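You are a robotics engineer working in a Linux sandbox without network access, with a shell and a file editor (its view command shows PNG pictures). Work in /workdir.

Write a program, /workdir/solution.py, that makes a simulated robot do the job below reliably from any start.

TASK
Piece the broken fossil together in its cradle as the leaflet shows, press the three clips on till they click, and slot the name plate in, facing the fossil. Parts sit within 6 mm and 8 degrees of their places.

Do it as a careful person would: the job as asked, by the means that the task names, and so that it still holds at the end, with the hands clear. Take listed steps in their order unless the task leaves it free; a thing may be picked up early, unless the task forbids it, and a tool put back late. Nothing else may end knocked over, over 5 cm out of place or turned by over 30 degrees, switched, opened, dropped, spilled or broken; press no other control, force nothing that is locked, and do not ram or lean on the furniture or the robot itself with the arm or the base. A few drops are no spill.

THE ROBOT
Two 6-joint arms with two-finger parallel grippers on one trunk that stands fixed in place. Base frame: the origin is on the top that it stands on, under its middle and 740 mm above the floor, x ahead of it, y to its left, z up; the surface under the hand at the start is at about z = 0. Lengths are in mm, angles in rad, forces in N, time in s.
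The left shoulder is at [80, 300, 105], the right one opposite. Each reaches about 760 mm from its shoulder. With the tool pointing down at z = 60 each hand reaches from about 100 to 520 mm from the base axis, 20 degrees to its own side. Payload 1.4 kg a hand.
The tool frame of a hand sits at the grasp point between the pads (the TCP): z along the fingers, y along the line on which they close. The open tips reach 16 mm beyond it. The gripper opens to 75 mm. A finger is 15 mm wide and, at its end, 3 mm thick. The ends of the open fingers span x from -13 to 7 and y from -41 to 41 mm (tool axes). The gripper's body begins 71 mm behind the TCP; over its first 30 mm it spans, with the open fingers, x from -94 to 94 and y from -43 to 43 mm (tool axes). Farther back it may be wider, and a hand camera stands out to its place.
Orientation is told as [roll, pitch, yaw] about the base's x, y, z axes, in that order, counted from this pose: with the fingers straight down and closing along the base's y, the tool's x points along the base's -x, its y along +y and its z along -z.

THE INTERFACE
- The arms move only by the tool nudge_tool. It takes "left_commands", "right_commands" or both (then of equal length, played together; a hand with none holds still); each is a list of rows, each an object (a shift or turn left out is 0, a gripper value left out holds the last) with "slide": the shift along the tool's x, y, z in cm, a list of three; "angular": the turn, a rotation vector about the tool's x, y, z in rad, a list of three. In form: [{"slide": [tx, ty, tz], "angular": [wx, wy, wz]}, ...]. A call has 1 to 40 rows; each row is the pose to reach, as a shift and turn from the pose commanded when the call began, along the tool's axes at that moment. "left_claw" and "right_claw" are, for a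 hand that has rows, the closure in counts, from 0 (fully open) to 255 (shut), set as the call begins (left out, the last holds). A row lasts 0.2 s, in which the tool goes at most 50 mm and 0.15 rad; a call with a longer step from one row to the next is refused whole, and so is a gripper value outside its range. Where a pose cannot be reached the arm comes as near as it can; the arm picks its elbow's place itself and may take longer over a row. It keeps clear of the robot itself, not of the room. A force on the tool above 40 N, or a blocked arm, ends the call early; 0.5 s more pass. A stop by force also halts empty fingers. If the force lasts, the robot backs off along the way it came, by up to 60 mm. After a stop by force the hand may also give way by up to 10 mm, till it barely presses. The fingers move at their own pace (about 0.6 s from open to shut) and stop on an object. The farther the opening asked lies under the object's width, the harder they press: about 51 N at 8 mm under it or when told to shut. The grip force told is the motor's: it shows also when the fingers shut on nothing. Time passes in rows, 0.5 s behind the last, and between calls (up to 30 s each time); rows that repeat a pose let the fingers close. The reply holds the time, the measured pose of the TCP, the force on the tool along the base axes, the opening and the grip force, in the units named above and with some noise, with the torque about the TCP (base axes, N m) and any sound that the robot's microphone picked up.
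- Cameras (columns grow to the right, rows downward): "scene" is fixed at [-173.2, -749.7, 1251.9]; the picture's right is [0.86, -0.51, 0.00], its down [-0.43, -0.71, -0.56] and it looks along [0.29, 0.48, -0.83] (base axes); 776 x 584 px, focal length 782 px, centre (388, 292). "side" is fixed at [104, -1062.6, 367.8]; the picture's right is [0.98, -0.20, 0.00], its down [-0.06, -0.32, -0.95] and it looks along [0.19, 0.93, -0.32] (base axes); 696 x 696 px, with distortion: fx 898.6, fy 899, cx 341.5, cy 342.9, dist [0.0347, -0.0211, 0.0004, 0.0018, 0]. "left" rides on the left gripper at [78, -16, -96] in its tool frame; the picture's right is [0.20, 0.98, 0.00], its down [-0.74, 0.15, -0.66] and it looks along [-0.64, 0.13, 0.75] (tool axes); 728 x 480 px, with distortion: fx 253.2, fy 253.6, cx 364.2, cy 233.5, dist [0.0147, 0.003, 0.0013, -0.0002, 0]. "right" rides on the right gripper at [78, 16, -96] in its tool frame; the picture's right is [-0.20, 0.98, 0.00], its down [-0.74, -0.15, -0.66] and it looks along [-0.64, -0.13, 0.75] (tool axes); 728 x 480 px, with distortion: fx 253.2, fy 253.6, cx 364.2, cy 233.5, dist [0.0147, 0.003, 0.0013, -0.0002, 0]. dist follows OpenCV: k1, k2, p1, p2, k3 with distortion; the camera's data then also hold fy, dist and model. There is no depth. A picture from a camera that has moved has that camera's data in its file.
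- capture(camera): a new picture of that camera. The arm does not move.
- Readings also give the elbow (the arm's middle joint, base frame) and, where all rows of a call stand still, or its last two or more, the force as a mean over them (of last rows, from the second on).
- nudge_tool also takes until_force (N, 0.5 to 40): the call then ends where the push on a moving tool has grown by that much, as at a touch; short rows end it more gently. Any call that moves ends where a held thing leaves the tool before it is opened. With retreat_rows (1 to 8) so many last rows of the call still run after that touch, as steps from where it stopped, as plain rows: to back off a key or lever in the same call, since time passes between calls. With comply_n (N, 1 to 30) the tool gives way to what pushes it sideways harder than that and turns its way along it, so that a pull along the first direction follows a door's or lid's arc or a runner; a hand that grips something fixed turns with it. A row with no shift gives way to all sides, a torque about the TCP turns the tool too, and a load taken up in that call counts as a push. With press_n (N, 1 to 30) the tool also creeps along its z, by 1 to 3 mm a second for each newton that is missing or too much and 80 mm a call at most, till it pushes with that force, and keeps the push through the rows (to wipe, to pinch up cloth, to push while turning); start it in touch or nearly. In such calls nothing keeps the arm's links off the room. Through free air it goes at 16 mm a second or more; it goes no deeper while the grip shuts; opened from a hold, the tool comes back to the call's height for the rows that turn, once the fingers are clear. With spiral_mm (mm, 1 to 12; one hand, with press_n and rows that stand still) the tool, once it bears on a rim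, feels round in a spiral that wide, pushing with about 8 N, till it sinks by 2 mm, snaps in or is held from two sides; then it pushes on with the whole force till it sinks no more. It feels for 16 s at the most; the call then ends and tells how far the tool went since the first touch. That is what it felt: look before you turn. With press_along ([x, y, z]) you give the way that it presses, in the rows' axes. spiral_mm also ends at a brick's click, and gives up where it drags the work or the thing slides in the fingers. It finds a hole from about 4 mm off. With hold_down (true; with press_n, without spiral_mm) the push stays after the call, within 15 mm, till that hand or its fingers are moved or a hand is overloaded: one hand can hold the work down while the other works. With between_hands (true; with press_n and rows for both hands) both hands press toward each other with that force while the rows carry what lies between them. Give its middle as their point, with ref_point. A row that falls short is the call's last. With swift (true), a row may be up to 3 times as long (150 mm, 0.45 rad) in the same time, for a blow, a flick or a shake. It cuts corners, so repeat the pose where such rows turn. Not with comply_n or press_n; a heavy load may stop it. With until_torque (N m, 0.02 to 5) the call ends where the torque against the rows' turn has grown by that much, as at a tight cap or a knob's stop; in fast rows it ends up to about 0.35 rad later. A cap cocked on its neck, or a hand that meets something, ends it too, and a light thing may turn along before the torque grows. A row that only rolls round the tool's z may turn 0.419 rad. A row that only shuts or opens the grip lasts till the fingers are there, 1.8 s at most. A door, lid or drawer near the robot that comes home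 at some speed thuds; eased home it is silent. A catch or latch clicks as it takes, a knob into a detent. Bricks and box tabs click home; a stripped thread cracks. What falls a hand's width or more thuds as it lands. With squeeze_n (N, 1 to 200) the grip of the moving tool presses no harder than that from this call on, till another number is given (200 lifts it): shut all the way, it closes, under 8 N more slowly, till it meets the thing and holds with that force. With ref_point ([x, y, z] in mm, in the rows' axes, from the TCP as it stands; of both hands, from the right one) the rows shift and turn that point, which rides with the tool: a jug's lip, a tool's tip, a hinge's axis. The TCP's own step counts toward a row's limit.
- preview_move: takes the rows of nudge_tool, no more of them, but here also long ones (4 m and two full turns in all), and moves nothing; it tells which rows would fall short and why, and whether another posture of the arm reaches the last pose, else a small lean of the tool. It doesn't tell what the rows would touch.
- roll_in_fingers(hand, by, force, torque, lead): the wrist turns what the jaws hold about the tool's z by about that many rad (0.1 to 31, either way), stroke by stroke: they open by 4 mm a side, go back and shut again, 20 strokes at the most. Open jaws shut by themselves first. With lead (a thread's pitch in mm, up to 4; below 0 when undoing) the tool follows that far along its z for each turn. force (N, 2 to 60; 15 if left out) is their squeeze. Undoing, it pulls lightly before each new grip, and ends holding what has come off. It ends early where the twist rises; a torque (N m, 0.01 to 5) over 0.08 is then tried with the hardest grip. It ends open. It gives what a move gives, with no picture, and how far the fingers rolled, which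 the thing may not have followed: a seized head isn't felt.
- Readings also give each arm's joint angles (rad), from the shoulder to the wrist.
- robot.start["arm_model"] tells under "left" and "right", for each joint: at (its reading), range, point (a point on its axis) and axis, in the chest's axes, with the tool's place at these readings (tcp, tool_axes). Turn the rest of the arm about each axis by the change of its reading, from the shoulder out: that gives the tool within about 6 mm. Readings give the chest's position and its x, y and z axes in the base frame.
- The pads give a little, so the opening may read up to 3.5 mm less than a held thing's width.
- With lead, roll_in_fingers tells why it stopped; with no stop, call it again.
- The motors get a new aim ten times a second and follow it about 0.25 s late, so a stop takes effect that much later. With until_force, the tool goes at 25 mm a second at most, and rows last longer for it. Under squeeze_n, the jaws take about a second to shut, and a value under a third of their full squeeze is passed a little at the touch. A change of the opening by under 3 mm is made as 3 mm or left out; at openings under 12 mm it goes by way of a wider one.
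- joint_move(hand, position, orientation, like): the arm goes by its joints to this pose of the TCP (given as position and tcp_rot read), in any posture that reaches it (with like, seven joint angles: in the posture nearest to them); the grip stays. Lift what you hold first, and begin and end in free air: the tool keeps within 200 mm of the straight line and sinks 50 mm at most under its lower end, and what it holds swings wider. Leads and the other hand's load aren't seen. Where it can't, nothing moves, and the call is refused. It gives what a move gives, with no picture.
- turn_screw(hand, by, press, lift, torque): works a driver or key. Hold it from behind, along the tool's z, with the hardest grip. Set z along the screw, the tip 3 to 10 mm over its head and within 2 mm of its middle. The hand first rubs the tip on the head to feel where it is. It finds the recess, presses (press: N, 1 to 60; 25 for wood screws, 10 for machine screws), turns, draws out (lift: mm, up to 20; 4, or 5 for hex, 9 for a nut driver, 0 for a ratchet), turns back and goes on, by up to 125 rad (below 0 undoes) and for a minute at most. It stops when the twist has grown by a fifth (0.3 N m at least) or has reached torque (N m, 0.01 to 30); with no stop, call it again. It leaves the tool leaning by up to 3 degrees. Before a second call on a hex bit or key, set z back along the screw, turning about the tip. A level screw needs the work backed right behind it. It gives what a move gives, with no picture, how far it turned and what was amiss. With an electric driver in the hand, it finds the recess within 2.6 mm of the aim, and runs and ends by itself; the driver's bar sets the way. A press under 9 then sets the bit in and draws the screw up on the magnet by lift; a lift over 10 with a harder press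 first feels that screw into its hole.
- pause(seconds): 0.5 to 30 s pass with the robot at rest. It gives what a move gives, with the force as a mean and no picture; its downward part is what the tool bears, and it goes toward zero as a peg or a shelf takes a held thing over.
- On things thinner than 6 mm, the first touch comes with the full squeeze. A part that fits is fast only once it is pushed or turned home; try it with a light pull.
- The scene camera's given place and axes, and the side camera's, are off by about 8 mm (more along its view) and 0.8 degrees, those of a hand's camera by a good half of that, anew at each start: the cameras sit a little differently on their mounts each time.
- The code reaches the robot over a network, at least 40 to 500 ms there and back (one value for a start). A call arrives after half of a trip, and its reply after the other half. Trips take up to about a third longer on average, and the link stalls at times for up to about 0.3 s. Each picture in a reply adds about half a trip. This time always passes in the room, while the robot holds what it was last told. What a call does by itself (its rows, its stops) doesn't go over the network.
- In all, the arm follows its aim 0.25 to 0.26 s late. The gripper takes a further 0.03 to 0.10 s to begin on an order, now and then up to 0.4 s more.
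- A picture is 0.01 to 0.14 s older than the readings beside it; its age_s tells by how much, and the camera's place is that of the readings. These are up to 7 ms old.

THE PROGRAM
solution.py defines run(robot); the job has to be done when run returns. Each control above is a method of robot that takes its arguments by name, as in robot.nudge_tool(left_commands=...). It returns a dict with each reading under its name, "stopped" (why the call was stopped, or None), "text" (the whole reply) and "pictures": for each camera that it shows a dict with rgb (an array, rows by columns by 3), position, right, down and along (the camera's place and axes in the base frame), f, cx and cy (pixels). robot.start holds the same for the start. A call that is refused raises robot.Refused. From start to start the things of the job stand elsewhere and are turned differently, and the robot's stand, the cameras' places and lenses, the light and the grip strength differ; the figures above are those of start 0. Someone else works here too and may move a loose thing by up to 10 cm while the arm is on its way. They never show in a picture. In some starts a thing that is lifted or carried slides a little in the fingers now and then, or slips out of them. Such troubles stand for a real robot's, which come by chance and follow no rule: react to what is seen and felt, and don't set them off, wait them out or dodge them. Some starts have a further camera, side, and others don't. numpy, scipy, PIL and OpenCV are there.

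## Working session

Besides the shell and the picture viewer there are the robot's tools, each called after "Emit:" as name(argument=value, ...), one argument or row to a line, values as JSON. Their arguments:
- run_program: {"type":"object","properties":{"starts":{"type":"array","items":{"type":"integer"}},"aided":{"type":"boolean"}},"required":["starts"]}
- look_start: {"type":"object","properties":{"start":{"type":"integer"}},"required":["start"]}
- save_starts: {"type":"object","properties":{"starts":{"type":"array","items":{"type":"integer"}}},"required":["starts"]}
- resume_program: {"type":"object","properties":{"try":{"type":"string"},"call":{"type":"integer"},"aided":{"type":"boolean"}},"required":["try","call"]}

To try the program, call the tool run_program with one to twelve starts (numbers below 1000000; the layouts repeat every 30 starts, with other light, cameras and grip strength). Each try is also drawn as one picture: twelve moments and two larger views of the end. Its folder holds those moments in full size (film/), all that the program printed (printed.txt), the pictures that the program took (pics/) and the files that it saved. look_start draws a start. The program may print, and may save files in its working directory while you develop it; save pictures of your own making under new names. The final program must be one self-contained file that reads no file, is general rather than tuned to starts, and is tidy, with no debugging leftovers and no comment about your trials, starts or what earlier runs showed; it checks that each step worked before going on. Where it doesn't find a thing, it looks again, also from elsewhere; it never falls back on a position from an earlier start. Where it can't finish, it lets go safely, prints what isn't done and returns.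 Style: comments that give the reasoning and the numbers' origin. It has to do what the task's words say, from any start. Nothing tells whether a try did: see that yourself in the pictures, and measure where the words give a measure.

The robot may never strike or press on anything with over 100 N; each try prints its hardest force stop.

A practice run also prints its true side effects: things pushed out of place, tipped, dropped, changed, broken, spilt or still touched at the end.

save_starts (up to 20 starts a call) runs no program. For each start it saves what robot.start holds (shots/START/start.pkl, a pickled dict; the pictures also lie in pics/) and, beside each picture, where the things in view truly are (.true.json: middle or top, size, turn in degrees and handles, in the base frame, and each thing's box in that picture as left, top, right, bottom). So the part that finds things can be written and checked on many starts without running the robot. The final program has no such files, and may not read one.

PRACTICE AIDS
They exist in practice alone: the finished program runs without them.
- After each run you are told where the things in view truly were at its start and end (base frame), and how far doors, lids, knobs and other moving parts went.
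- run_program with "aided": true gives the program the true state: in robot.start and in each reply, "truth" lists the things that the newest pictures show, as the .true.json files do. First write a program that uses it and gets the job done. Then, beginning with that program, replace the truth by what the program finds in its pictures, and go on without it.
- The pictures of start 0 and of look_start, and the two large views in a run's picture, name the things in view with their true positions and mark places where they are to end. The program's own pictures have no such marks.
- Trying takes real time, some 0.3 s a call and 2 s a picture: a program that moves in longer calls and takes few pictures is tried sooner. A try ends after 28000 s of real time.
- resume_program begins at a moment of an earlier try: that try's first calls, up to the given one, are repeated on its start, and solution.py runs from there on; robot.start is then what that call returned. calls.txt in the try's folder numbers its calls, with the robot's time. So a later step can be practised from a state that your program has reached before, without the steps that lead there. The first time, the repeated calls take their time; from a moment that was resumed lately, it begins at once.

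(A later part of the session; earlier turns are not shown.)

```bash
cd /workdir && wc -l src/*.py && cat src/h_job.py
```

```text
   164 src/a_geometry.py
   209 src/b_shapes.py
   184 src/c_vision.py
   161 src/d_state.py
   573 src/e_scene.py
   347 src/f_planning.py
   112 src/g_motion.py
   506 src/h_job.py
  2256 total


# -------------------------------------------------------------------------------------- the job

# Tool poses (x, y, z, yaw, pitch) of the right hand, mirrored for the left, whose pictures cover the table.
# The wrist turns widely between them, which tells the joints' errors apart.
SURVEY = [(250, -360, 140, 0, 0.1), (320, -360, 150, 0.4, 0), (300, -370, 150, 1.3, 0.4), (270, -350, 150, 2.0, 0.4),
          (360, -90, 120, 0.4, 0), (310, -90, 150, -1.0, 0.2), (320, -50, 150, -1.4, 0.2), (290, -200, 150, -1.6, 0.4)]
LOOKOUTS = [np.array([x, y, 10.0]) for x in (180, 360) for y in range(-560, 461, 170)]
PUSHED = spread((0.002, 0.002, 0.05), (5, 5, 0.3))  # how a board or the cradle may have been shifted
SETTLED = spread(0.05, 2)  # how a part may move as it is let go
# Where a part is aimed, one hop after another, till it drops into its guide: a sunflower spiral 3 mm wide.
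AIMS = [np.zeros(2)] + [0.65 * math.sqrt(k) * rz(2.4 * k - 0.8)[:2, 0] for k in range(22)]
# In their places the pieces keep 1 mm from each other and from the trough's ends, so there are only 10 mm to
# spare. To leave room for the last piece, the others go this far toward the wide end: well within the task's 6 mm.
GAP, CLOSE_UP = 1.0, 2.0
ENTRY = {"piece": TROUGH_DEPTH, "clip": STUD_HEIGHT, "plate": SLOT_DEPTH}  # how deep each kind goes into its guide
SUNK = {"piece": 3, "clip": 5, "plate": 5}  # a part that comes down lower than this over its place has found the guide
IN_GUIDE = spread((0.01, 0.01, 0.02), (1.2, 0.6, 0.3))  # the play that a part has there


class Job:
    def __init__(self, robot):
        scene = self.scene = Scene(robot.start)
        self.planner = Planner(scene)
        self.motion = Motion(robot, scene, self.planner)
        self.first_views = [View(arm, robot.start["pictures"][arm.name], scene.readings) for arm in scene.arms]
        # The places in the cradle's frame, in the leaflet's order. The pieces lie on 0.3 mm of felt.
        self.places = {scene.pieces[k]: shift(PIECE_X[k], TROUGH_Y, DECK + 0.3) for k in reversed(range(9))}
        self.places.update({clip: shift(x, TROUGH_Y, DECK) for clip, x in zip(scene.clips, STUDS_X)})
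        self.places[scene.plate] = shift(0, SLOT_Y, DECK)
        self.setbacks = 0  # how many steps in a row have failed
        self.unplanned = collections.Counter()  # how often no way was found for a part
        self.checked = False  # whether the finished fossil has been looked over

    # Looking

    def look_at(self, place, axis=None, choice=0):
        """A view of a place from above, by an arm that holds something if there is one. None if out of reach."""
        arms = [arm for arm in self.scene.arms if self.scene.held(arm)] or self.scene.arms
        options = self.planner.viewpoints(place, arms, axis)
        if not options:
            return None
        arm, posture = options[min(3 * choice, len(options) - 1)]
        self.motion.go(arm, posture, self.planner.far_edge(place), None if self.scene.held(arm) else 0)
        view = self.motion.look(arm)
        self.follow_ground(view, place)
        return view

    def find_in(self, views):
        """Looks in the views for all that is not found."""
        scene = self.scene
        scene.find_ground(views)
        if scene.plate.T is None:
            scene.find_plate(views)
        scene.search(views, "piece")
        scene.search(views, "clip")

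    def survey(self):
        """Gets to know the arms and the table from scratch."""
        scene, views = self.scene, []
        scene.forget_all()
        for view in scene.replay(self.first_views):
            scene.see_fingers(view)
        for arm, (x, y, z, yaw, pitch) in itertools.product(scene.arms, SURVEY):
            T = pose(rz(-yaw * arm.side) @ ry(pitch) @ DOWN, (x, -y * arm.side, z))
            with contextlib.suppress(Setback):  # what a missed view would have shown is looked for later
                self.motion.go(arm, joint_angles(arm.side, T), opening=0)
            views.append(self.motion.look(arm))
            scene.note_tint(views[-1])
        self.find_in(views)
        scene.search(views, "piece", thorough=True)

    def search_at(self, part, place, again=True):
        """Looks at a place from up to three sides, for a part that may have fallen over there."""
        views, axis = [], None
        for _ in range(3):
            view = self.look_at(place, axis)
            if view is not None:
                views.append(view)
                self.find_in([view])
                axis = rz(np.pi / 3) @ (view.arm.where()[:3, 0] if axis is None else axis)
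            if part.T is not None or not views:
                return
        self.scene.search_fallen(views, part, place)
        if part.T is None and part.kind == "piece":
            self.scene.search(views, "piece", thorough=True)
        elif part.T is not None and again and abs(part.middle() - place)[:2].max() > 55:
            place = np.r_[part.middle()[:2], 10]  # at the edge of the search, a mere corner of it may have matched
            part.lose()
            self.search_at(part, place, False)

    def find(self, thing):
        """Looks about for a thing: where it was last seen, then ever farther off, then from other sides."""
        scene, views, start = self.scene, [], np.array([300, -450.0, 10])
        if thing.last_seen is not None:
            start = np.r_[apply(thing.last_seen, thing.shape.centre)[:2], 10]
            if thing in scene.parts:
                self.search_at(thing, start)
        for choice in range(2):
            for place in sorted(LOOKOUTS, key=lambda p: np.linalg.norm(p - start)):
                if thing.T is not None:
                    return
                view = self.look_at(place, None, choice)
                if view is not None:
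                    views.append(view)
                    self.find_in([view])
            # Another piece may have been taken for this one: let them all be told apart anew.
            if thing.T is None and thing.kind == "piece":
                for piece in scene.loose("piece"):
                    piece.lose()
                scene.search(views, "piece", thorough=True)
            for place in scene.unexplained(views, thing) if thing in scene.parts else []:
                if thing.T is None:
                    self.search_at(thing, place)
        if thing.T is None:
            raise LookupError(f"the {thing.name} is nowhere to be seen")

    def follow_ground(self, view, place):
        """Measures the cradle and the boards about a place, which also keeps the arm's errors known there."""
        for thing in [self.scene.cradle, *self.scene.boards]:
            if thing.T is not None and thing.shape.distance(apply(inv(thing.T), place[None]), 90) < 90:
                if self.scene.follow(view, thing, PUSHED) is False:
                    self.scene.forget(thing)

    def follow_around(self, view, place, but):
        """Measures all that lies about a place, so that the fingers keep clear of it."""
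        self.follow_ground(view, place)
        for part in self.scene.loose("piece") + self.scene.loose("clip"):
            if part is not but and part.T is not None and np.linalg.norm(part.middle() - place) < 120:
                if self.scene.follow(view, part, SETTLED) is False:
                    part.lose()
        self.find_in([view])

    def see_held(self, view, part):
        """A part can slide and turn between the pads, but only in their plane. False if it clearly does not show."""
        to_part = adjoint(inv(part.T))
        slid = to_part @ spread((0.002, 0.15, 0.002), (5, 0.05, 5)) @ to_part.T
        part.loosen(slid / 400)
        seen = self.scene.follow(view, part, slid, SHADED) or self.scene.follow(view, part, 9 * slid, SHADED)
        return seen is not False

    def follow_held(self, view, part):
        if not self.see_held(view, part):
            raise Setback(f"the {part.name} does not show between the fingers")

    # Handling

    def posture(self, arm, T, height, lean, pivot=None):
        posture = raised(arm, T, height, lean, pivot)
        if posture is None:
            raise Setback("out of reach")
        return posture[0]

    def hover(self, arm, T, lean, opening=None):
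        """Travels to above a tool pose."""
        posture = self.planner.above(arm, T, lean, self.planner.outline(arm))
        if posture is None:
            raise Setback("out of reach")
        self.motion.go(arm, posture[0], self.planner.far_edge(T[:3, 3]), opening)

    def grasp(self, arm, part, grip):
        """Shuts the fingers on a part. The pads centre it and turn its faces parallel to them."""
        self.motion.shut(arm, part)
        if grip.final:
            caught = max(grip.width - 6, 0.2) < arm.opening < grip.width + 4
        else:  # a fallen part may lie otherwise than it seemed; any hold will do that has nothing fixed in it
            pinch = hand_shape(max(0, round(arm.opening) - 4), arm.side)
            caught = (arm.opening > max(min(part.shape.high - part.shape.low) - 6, 0.2)
                      and self.planner.gaps(pinch, shift(0, 0, 4) @ arm.where(), part)[0] > -0.5)
        if not caught:
            self.motion.open(arm, grip.width + PLAYS[1])
            raise Setback(f"the fingers do not close on the {part.name}")
        pads = shift(0, 0, TIP - 4)
        T = inv(arm.where() @ pads) @ part.where()
        T = pose(turn(np.cross(T[:3, :3] @ grip.G[:3, 1], (0, 1, 0)))) @ T
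        T = shift(0, -(T @ grip.G)[1, 3], 0) @ T
        S = spread((0.02, 0.025, 0.02), (1, 0.4, 0.8)) * (1 if grip.final else 4)
        part.put(pads @ T, adjoint(inv(T)) @ S @ adjoint(inv(T)).T, arm)
        part.grip = grip._replace(width=arm.opening + 1.5)

    def release(self, part, parent):
        arm = part.parent
        self.motion.move(arm, [arm.joints], 6)
        part.hand_to(parent)
        self.motion.open(arm, max(part.grip.width + PLAYS[1], 16))
        part.loosen(spread(0.02, 1))

    def pick(self, part, hold):
        scene, arm, grip = self.scene, hold.arm, hold.grip
        self.hover(arm, part.where() @ grip.G, LEAN_TAKING, hold.opening)
        view = self.motion.look(arm)
        scene.see_fingers(view)
        self.follow_around(view, part.middle(), part)
        if part.T is None or not scene.confirm(view, part):
            part.lose()
            self.find_in([view])
            raise Setback(f"the {part.name} is not where it was")
        hold = self.planner.hold(arm, part, part.where(), grip, LEAN_TAKING, PLAYS)
        if hold is None:
            raise Setback(f"no room for the fingers at the {part.name}")
        over = 7 + apply(part.where(), part.shape.corners)[:, 2].max() - self.planner.lowest(arm, part.where() @ grip.G)
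        self.motion.settle(arm, self.posture(arm, part.where() @ grip.G, over, LEAN_TAKING), 15,
                           **self.motion.claw(arm, hold.opening))
        view = self.motion.look(arm)
        self.follow_ground(view, part.middle())
        if part.T is None or not scene.follow(view, part, SETTLED, SHADED):
            raise Setback(f"the {part.name} is not under the fingers")
        self.motion.settle(arm, self.posture(arm, part.where() @ grip.G, 0, LEAN_TAKING + 0.04), 7)
        if part.kind == "plate" and not grip.final:  # it lies flat and is thin: the tips must touch the ground
            self.motion.move(arm, [self.posture(arm, part.where() @ grip.G, -4, LEAN_TAKING + 0.04)], 3)
        self.grasp(arm, part, grip)
        self.motion.rise(arm)
        self.follow_held(self.motion.look(arm), part)

    def set_down(self, part, T):
        """Puts a held part on the ground. Unless it is upright and in plain view, it has to be found again."""
        arm = part.parent
        self.hover(arm, T @ inv(part.T), 0.04)
        view = self.motion.look(arm)
        self.see_held(view, part)
        self.follow_around(view, T[:3, 3], part)
        if min(self.planner.gaps(part.shape, shift(0, 0, 4) @ T, part)) < 1:
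            self.planner.blocked.append(T[:3, 3])
            raise Setback("the place for setting down is not free")
        self.motion.settle(arm, self.posture(arm, T @ inv(part.T), 8, 0.04, T[:3, 3]), 15)
        view = self.motion.look(arm)
        known = self.see_held(view, part) and T[2, 2] > 0.999
        self.follow_ground(view, T[:3, 3])
        self.lower(part, T)
        if known:
            part.put(*self.scene.resting(part, pose(T[:3, :3], part.T[:3, 3]), 0.05, 2))
        else:
            part.lose()

    def lower(self, part, T):
        """Brings a part down till the ground bears it, and lets go."""
        arm = part.parent
        self.motion.move(arm, [self.posture(arm, T @ inv(part.T), -3, 0.04, T[:3, 3])], 4)
        self.release(part, None)
        self.motion.rise(arm)

    def put_aside(self, part):
        step = self.planner.next_step(part, [])
        if step is None:
            raise LookupError(f"there is no room to set down the {part.name}")
        self.set_down(part, step.T)

    def pass_over(self, part, step):
        scene, motion, giver, (taker, grip) = self.scene, self.motion, part.parent, step.taker[:2]
        motion.go(giver, self.posture(giver, step.T @ inv(part.T), 0, 0.1))
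        self.follow_held(motion.look(giver), part)
        motion.travel(taker, self.posture(taker, part.where() @ grip.G @ shift(0, 0, -50), 0, 0.1),
                      opening=grip.width + PLAYS[0])
        leaving = taker
        try:
            for back in (18, 0):
                if not scene.follow(motion.look(taker), part, SETTLED, SHADED):
                    raise Setback(f"the other hand does not see the {part.name}")
                motion.settle(taker, self.posture(taker, part.where() @ grip.G @ shift(0, 0, -back), 0, 0.04), 8)
            opening = part.grip.width + PLAYS[0]
            self.grasp(taker, part, grip)
            leaving = giver
            motion.open(giver, opening)
        finally:
            motion.move(leaving, [self.posture(leaving, leaving.where() @ shift(0, 0, -50), 0, 0.2)], 12)
        self.follow_held(motion.look(taker), part)

    # Putting the parts in

    def offset(self, part, place):
        """The part's turn and shift from a place in the cradle. A clip is the same either way round."""
        T = inv(self.scene.cradle.T) @ part.where()
        return change(place @ pose(rz(np.pi * (part.kind == "clip" and T[0, 0] * place[0, 0] < 0))), T)

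    def is_home(self, part):
        """Down in its guide (a part on a rim is 5 mm up or more), and within the task's 6 mm and 8 degrees."""
        x = self.offset(part, self.places[part])
        return np.linalg.norm(x[:3]) < 0.11 and np.linalg.norm(x[3:5]) < 5.5 and x[5] < 2.8

    def watch(self, part):
        """Measures the cradle from the hand that holds a part, and checks the pieces next to that part's place.
        The part itself is measured only from high up: lower down, its guide's edges would be taken for its own."""
        scene, view = self.scene, self.motion.look(part.parent)
        if self.offset(part, self.places[part])[5] > 35:
            self.follow_held(view, part)
        if not scene.follow(view, scene.cradle, PUSHED):
            scene.forget(scene.cradle)
            raise Setback("the cradle is not where it was")
        for piece in scene.pieces:
            if piece.done and part.kind == "piece" and abs(self.places[piece] - self.places[part]).max() < 40:
                if scene.shows(view, piece) is False:
                    piece.done = False
                    raise Setback(f"the {piece.name} does not show in its place")

    def free_span(self, piece):
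        """How far from its place a piece can go along the trough: toward the narrow end, and the wide one."""
        k, pieces, span = self.scene.pieces.index(piece), self.scene.pieces, []
        for j in (k - 1, k + 1):
            if j in (-1, 9):
                span.append((j - k) * GAP)
            else:
                span.append(pieces[j].T[0, 3] - PIECE_X[j] + (j - k) * GAP if pieces[j].done else (j - k) * 10)
        return span

    def aim(self, part, place, height, aside=(0, 0)):
        """The posture that holds a part over a place in the cradle."""
        T = self.scene.cradle.T @ place @ shift(*aside, 0)
        return self.posture(part.parent, T @ inv(part.T), height, LEAN_PLACING[part.kind], T[:3, 3])

    def enter(self, part, place, fasten=None):
        """Gets a part into its guide. The arm is too soft to drag it over the rim, so it hops, till the
        part sinks and `fasten` confirms by feel or sound that it is in."""
        entry, trim = ENTRY[part.kind], np.zeros(2)
        for k, aim in enumerate(AIMS):
            lift = max(self.offset(part, place)[5], entry) + 5 if k else entry + 4
            self.motion.move(part.parent, [self.aim(part, place, h, aim + trim) for h in (lift, lift, -2, -2)], 4)
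            if k % 4 == 1 or self.offset(part, place)[5] < SUNK[part.kind]:
                self.watch(part)
            x = self.offset(part, place)
            if x[5] < SUNK[part.kind] and (fasten is None or fasten(part, place)):
                return
            if part.kind == "clip" and not SUNK["clip"] <= x[5] < entry + 2.5:
                self.mend_depth(part, entry + 0.5 - x[5])
            trim += 0.5 * np.clip(aim - x[3:5], -2, 2)
        raise Setback(f"the {part.name} does not go in")

    def mend_depth(self, clip, rise):
        """A clip that does not snap stands on its studs, whatever height the pictures gave. What one camera
        tells poorly is distance, so the error is mended along the line of sight."""
        sight = clip.middle() - clip.parent.camera()[0][:3, 3]
        clip.T = inv(clip.parent.where()) @ shift(*sight * rise / sight[2]) @ clip.where()

    def approach(self, part, place, height):
        self.motion.settle(part.parent, self.aim(part, place, height), 10)
        self.watch(part)
        if self.offset(part, place)[5] > height + 4:
            raise Setback(f"something is in the {part.name}'s way")

    def lay_in(self, piece, place):
        """A piece goes down 4 mm short of its wider neighbour, and is then slid up to it."""
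        k = self.scene.pieces.index(piece)
        for height in (27, TROUGH_DEPTH + 4):  # over the other pieces, then over the rim
            low, high = self.free_span(piece)
            along = max(high - 4, (low + high) / 2) if k else high - 4
            self.approach(piece, place @ shift(along, 0, 0), height)
        along = max(along, min(low + 2.5, high))
        self.enter(piece, place @ shift(along, 0, 0))
        # Friction holds the soft arm back, so its aim moves on by what is missing.
        aim = goal = min(CLOSE_UP, (9 - k) * GAP) if k else along
        for _ in range(6):
            if self.offset(piece, place)[3] < goal - 0.5:
                self.motion.move(piece.parent, [self.aim(piece, place, 1, (aim, 0))], 3, shake=True)
                aim += min(goal - self.offset(piece, place)[3], 3)
        self.motion.move(piece.parent, [self.aim(piece, place, -1, self.offset(piece, place)[3:5])], 3)

    def seat(self, plate, place):
        """Pushes the plate toward each end of the slot with 3 N, which also lets a corner drop that hangs on an
        end. In the slot, play and the arm's give let it go some 5 mm; outside, it would go over twice as far."""
        posture, along, stops = self.aim(plate, place, 0), self.scene.cradle.T[:3, 0], []
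        for force in (3 * along - 2 * UP, -3 * along - 2 * UP, -3 * UP):
            self.motion.press(plate.parent, posture, apply(self.scene.cradle.T, place[:3, 3]), force)
            stops.append(self.offset(plate, place)[3])
        return stops[0] - stops[1] < 8.5

    def press_on(self, clip, place):
        """A clip takes 5 to 25 N. The push grows till it is heard to snap."""
        arm, motion = clip.parent, self.motion
        posture, motion.clicked = self.aim(clip, place, 0), False
        try:
            for force in (10, 18, 26, 33):
                motion.press(arm, posture, apply(arm.tool_at(posture), (0, 0, 12)), -force * UP, 10)
                if motion.clicked:
                    break
        finally:
            motion.move(arm, [posture], 15)
        return motion.clicked

    def insert(self, part, goal):
        scene, motion, arm = self.scene, self.motion, part.parent
        place = inv(scene.cradle.T) @ goal
        self.hover(arm, goal @ inv(part.T), LEAN_PLACING[part.kind])
        self.watch(part)
        if part.kind == "piece":
            self.lay_in(part, place)
            place = place @ shift(self.offset(part, place)[3], 0, 0)
        else:
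            for height in (12, 4):
                self.approach(part, place, ENTRY[part.kind] + height)
            self.enter(part, place, self.press_on if part.kind == "clip" else self.seat)
        self.release(part, scene.cradle)
        part.put(place, IN_GUIDE, scene.cradle)
        part.done = part.kind == "clip"  # the click tells more than a picture could
        motion.rise(arm)
        if part.kind == "piece":
            view = motion.look(arm)
            self.follow_ground(view, part.middle())
            part.done = part.T is not None and bool(scene.shows(view, part)) and self.is_home(part)

    def inspect(self, parts):
        """Looks at parts in the cradle from across the trough, which shows best how they lie. Only those that
        do not show as expected are measured anew, as the lines on neighbouring pieces can mislead a free fit.
        Those that are not home count as loose again."""
        scene, doubts = self.scene, {part: [] for part in parts}
        for choice, part in itertools.product(range(2), parts):
            view = self.look_at(part.middle(), scene.cradle.T[:3, 1], choice) if part in doubts else None
            if scene.cradle.T is None:
                raise Setback("the cradle is not where it was")
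            for other in list(doubts if view is not None else []):
                if np.linalg.norm(other.middle() - part.middle()) < 80:
                    doubts.pop(other) if scene.shows(view, other) else doubts[other].append(view)
        for part in parts:
            seen = [scene.follow(view, part, 4 * SETTLED) for view in scene.replay(doubts.get(part, []))]
            if False in seen and not any(seen):
                part.lose()
            else:
                part.done = self.is_home(part)
                part.hand_to(scene.cradle if part.done else None)

    # The whole

    def carry_on(self, part):
        """Picks a part up or brings it on by one step. Each step is planned from what is known now."""
        goal = self.scene.cradle.T @ self.places[part]
        step = self.planner.next_step(part, [goal] + [goal @ pose(rz(np.pi))] * (part.kind == "clip"))
        if step is None:
            self.unplanned[part] += 1
            if self.unplanned[part] > 2 or isinstance(part.parent, Arm):
                raise LookupError(f"no arm can bring the {part.name} to its place")
            part.lose()
            raise Setback(f"no grip fits the {part.name} as it was seen")
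        lying_at = None if isinstance(part.parent, Arm) else part.where()[:3, 3]
        try:
            if lying_at is not None:
                self.pick(part, step.hold)
            elif step.kind == "home":
                self.insert(part, step.T)
            else:
                self.planner.shun(part, step.hold)
                self.set_down(part, step.T) if step.kind == "down" else self.pass_over(part, step)
        except Setback:
            self.planner.shun(part, step.hold, lying_at)
            raise

    def advance(self, part):
        """Does the next thing that the first unfinished part calls for."""
        scene = self.scene
        held = next(filter(None, map(scene.held, scene.arms)), None)
        if scene.cradle.T is None:
            self.find(scene.cradle)
        elif part.kind != "clip" and part.parent is scene.cradle:
            self.inspect([part])
        elif held is not None and (held is not part or self.setbacks > 2):
            self.put_aside(held)
        elif part.T is None:
            self.find(part)
        elif part.kind != "clip" and held is None and self.is_home(part):
            self.inspect([part])
        elif part.kind != "piece" and not self.checked:  # once the clips are on, no piece can be mended
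            self.inspect(scene.pieces[::-1])
            self.checked = all(piece.done for piece in scene.pieces)
        else:
            self.carry_on(part)

    def work(self):
        steps, failed = collections.Counter(), collections.Counter()
        self.survey()
        while not all(part.done for part in self.places):
            part = next(part for part in self.places if not part.done)
            steps[part] += 1
            if steps[part] > 45:  # a part takes 2 to 4 steps, and about 7 more after a fall
                raise LookupError(f"the {part.name} could not be put in")
            try:
                self.advance(part)
                self.setbacks = 0
            except (Setback, np.linalg.LinAlgError) as setback:
                print(f"Trying again: {setback}.")
                self.setbacks += 1
                failed[part] += 1
                if failed[part] % 6 == 0:
                    self.survey()

    def wind_up(self, arm):
        """Sets down what a hand still holds, at a free place or else where it is, and draws the hand back."""
        for attempt in range(4):
            with contextlib.suppress(Setback, LookupError):
                part = self.scene.held(arm)
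                if part is not None and attempt < 2:
                    self.put_aside(part)
                elif part is not None:
                    self.lower(part, self.scene.resting(part, part.where(), 0, 0)[0])
                return self.motion.park(arm)

    def run(self):
        try:
            self.work()
        except LookupError as trouble:
            print(f"Stopping: {trouble}.")
        for arm in sorted(self.scene.arms, key=lambda a: self.scene.held(a) is None):
            self.wind_up(arm)
        left = [part.name for part in self.places if not part.done]
        print("Not done: " + ", ".join(left) if left else "The fossil is mounted.")


def run(robot):
    Job(robot).run()
```

```bash
cd /workdir && cat src/g_motion.py
```

```text
# --------------------------------------------------------------------------------------- motion

STIFFNESS = np.array([80.0, 80, 80, 10, 10, 10])  # N m per rad: how hard each joint pulls toward its command
FRICTION = 0.01  # the most by which a free joint comes to rest off its command
# A fading shake (rad) frees the joints of their friction; with these signs the fingertips hardly move.
SHAKE = np.outer([0.014, -0.012, 0.01, -0.008, 0.006, -0.004, 0.002, 0, 0], [1, 1, -1, 1, -1, 1])
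SQUEEZE = {"piece": 30, "clip": 200, "plate": 200}  # N; clips and plate are pushed home by the pads' friction


class Setback(Exception):
    """A step did not work out. The job takes stock and tries again."""


class Motion:
    """Moves the arms in joint space, so that the elbow and the wrist go the way that was planned."""

    def __init__(self, robot, scene, planner):
        self.robot, self.scene, self.planner = robot, scene, planner
        self.parked, self.clicked = set(), False
        self.adrift = set()  # arms whose command is only guessed since a stop

    def send(self, arm, postures, **options):
        base = inv(linkage(arm.side, arm.command)[0])
        rows = [{"slide": (D[:3, 3] / 10).tolist(), "angular": turn_vector(D[:3, :3]).tolist()}
                for D in (base @ linkage(arm.side, a)[0] for a in postures)]
        try:
            reply = self.robot.nudge_tool(**{arm.name + "_commands": rows}, **options)
        except self.robot.Refused as refusal:
            raise Setback(f"a move was refused ({refusal})") from None
        self.scene.update(reply)
        self.clicked |= any(sound in reply["text"].partition("heard")[2] for sound in ("snap", "click"))
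        trouble = reply["stopped"] or "out of reach" in reply["text"] and "the arm fell short"
        arm.command = arm.joints if trouble else postures[-1]
        if trouble:
            self.adrift.add(arm)
        part = self.scene.held(arm)
        # The pads give by up to 3.5 mm; fingers that have closed further hold nothing.
        if part is not None and arm.opening < max(part.grip.width - 7, 0.2):
            part.lose()
            raise Setback(f"the {part.name} slipped out")
        if trouble:
            raise Setback(trouble)

    def move(self, arm, postures, pace=40, shake=False, **options):
        """Goes through the postures by at most `pace` mm a row, and a matching turn (the limits are 50 and 0.15)."""
        path = [arm.command]
        for b in postures:
            a = path[-1]
            fine = [linkage(arm.side, a + (b - a) * s)[0] for s in np.linspace(0, 1, 13)]
            steps = np.array([change(A, B) for A, B in zip(fine, fine[1:])])
            rate = max(np.linalg.norm(steps[:, 3:], axis=1).max(), 300 * np.linalg.norm(steps[:, :3], axis=1).max())
            path += list(np.linspace(a, b, 2 + int(12 * rate / pace))[1:])
        path = path[1:] + (list(path[-1] + SHAKE) if shake else path[-1:])
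        self.parked.discard(arm)
        for first in range(0, len(path), 40):
            self.send(arm, path[first:first + 40], **options)

    def claw(self, arm, opening):
        return {arm.name + "_claw": round(255 * (1 - min(opening, 75) / 75))}

    def open(self, arm, opening):
        self.send(arm, [arm.command] * 3, **self.claw(arm, opening))

    def shut(self, arm, part):
        self.send(arm, [arm.command] * 7, squeeze_n=SQUEEZE[part.kind], **self.claw(arm, 0))

    def settle(self, arm, a, pace=12, **options):
        """An exact move in free air. After the shake the joints rest on their command, and so tell where that
        truly is. Stiff joints may need the move again to come within 1.5 mm."""
        for _ in range(3):
            self.move(arm, [a], pace, shake=True, **options)
            arm.command = a + 0.7 * np.clip(arm.joints - a, -2 * FRICTION, 2 * FRICTION)
            if np.linalg.norm(change(arm.tool_at(a), arm.where())[3:]) < 1.5:
                break

    def press(self, arm, a, point, force, pace=6):
        """Goes to a posture and on by as much as makes the soft joints push on a point with a force (a vector)."""
        _, points, axes = linkage(arm.side, a)
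        torques = (axes * np.cross(point - points, force)).sum(1) / 1000
        self.move(arm, [np.clip(a + torques / STIFFNESS, LOWEST, HIGHEST)], pace)

    def rise(self, arm):
        """Straight up to the carrying height."""
        T = arm.where()
        height = self.planner.carrying_height() + 2 - self.planner.lowest(arm, T)
        if height > 3:
            postures = [raised(arm, T, h, 0) or raised(arm, T, h, 0.4) for h in (min(12, height), min(30, height), height)]
            self.move(arm, [p[0] for p in postures if p], 15)

    def travel(self, arm, goal, far=0, opening=None):
        self.rise(arm)
        far = max(far, self.planner.far_edge(arm.where()[:3, 3]))
        self.move(arm, self.planner.route(arm, goal, far), **({} if opening is None else self.claw(arm, opening)))
        if arm in self.adrift:  # in free air the joints tell where it is
            self.adrift.remove(arm)
            arm.command = arm.joints

    def park(self, arm):
        """Beside its own foot, out of the other arm's way."""
        if arm not in self.parked:
            self.travel(arm, joint_angles(arm.side, pose(DOWN, (200, 345 * arm.side, 150))))
            self.parked.add(arm)

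    def go(self, arm, goal, far=0, opening=None):
        """Travels with the other arm parked."""
        self.park(next(a for a in self.scene.arms if a is not arm))
        self.travel(arm, goal, far, opening)

    def look(self, arm):
        return View(arm, self.robot.capture(camera=arm.name)["pictures"][arm.name], self.scene.readings)
```

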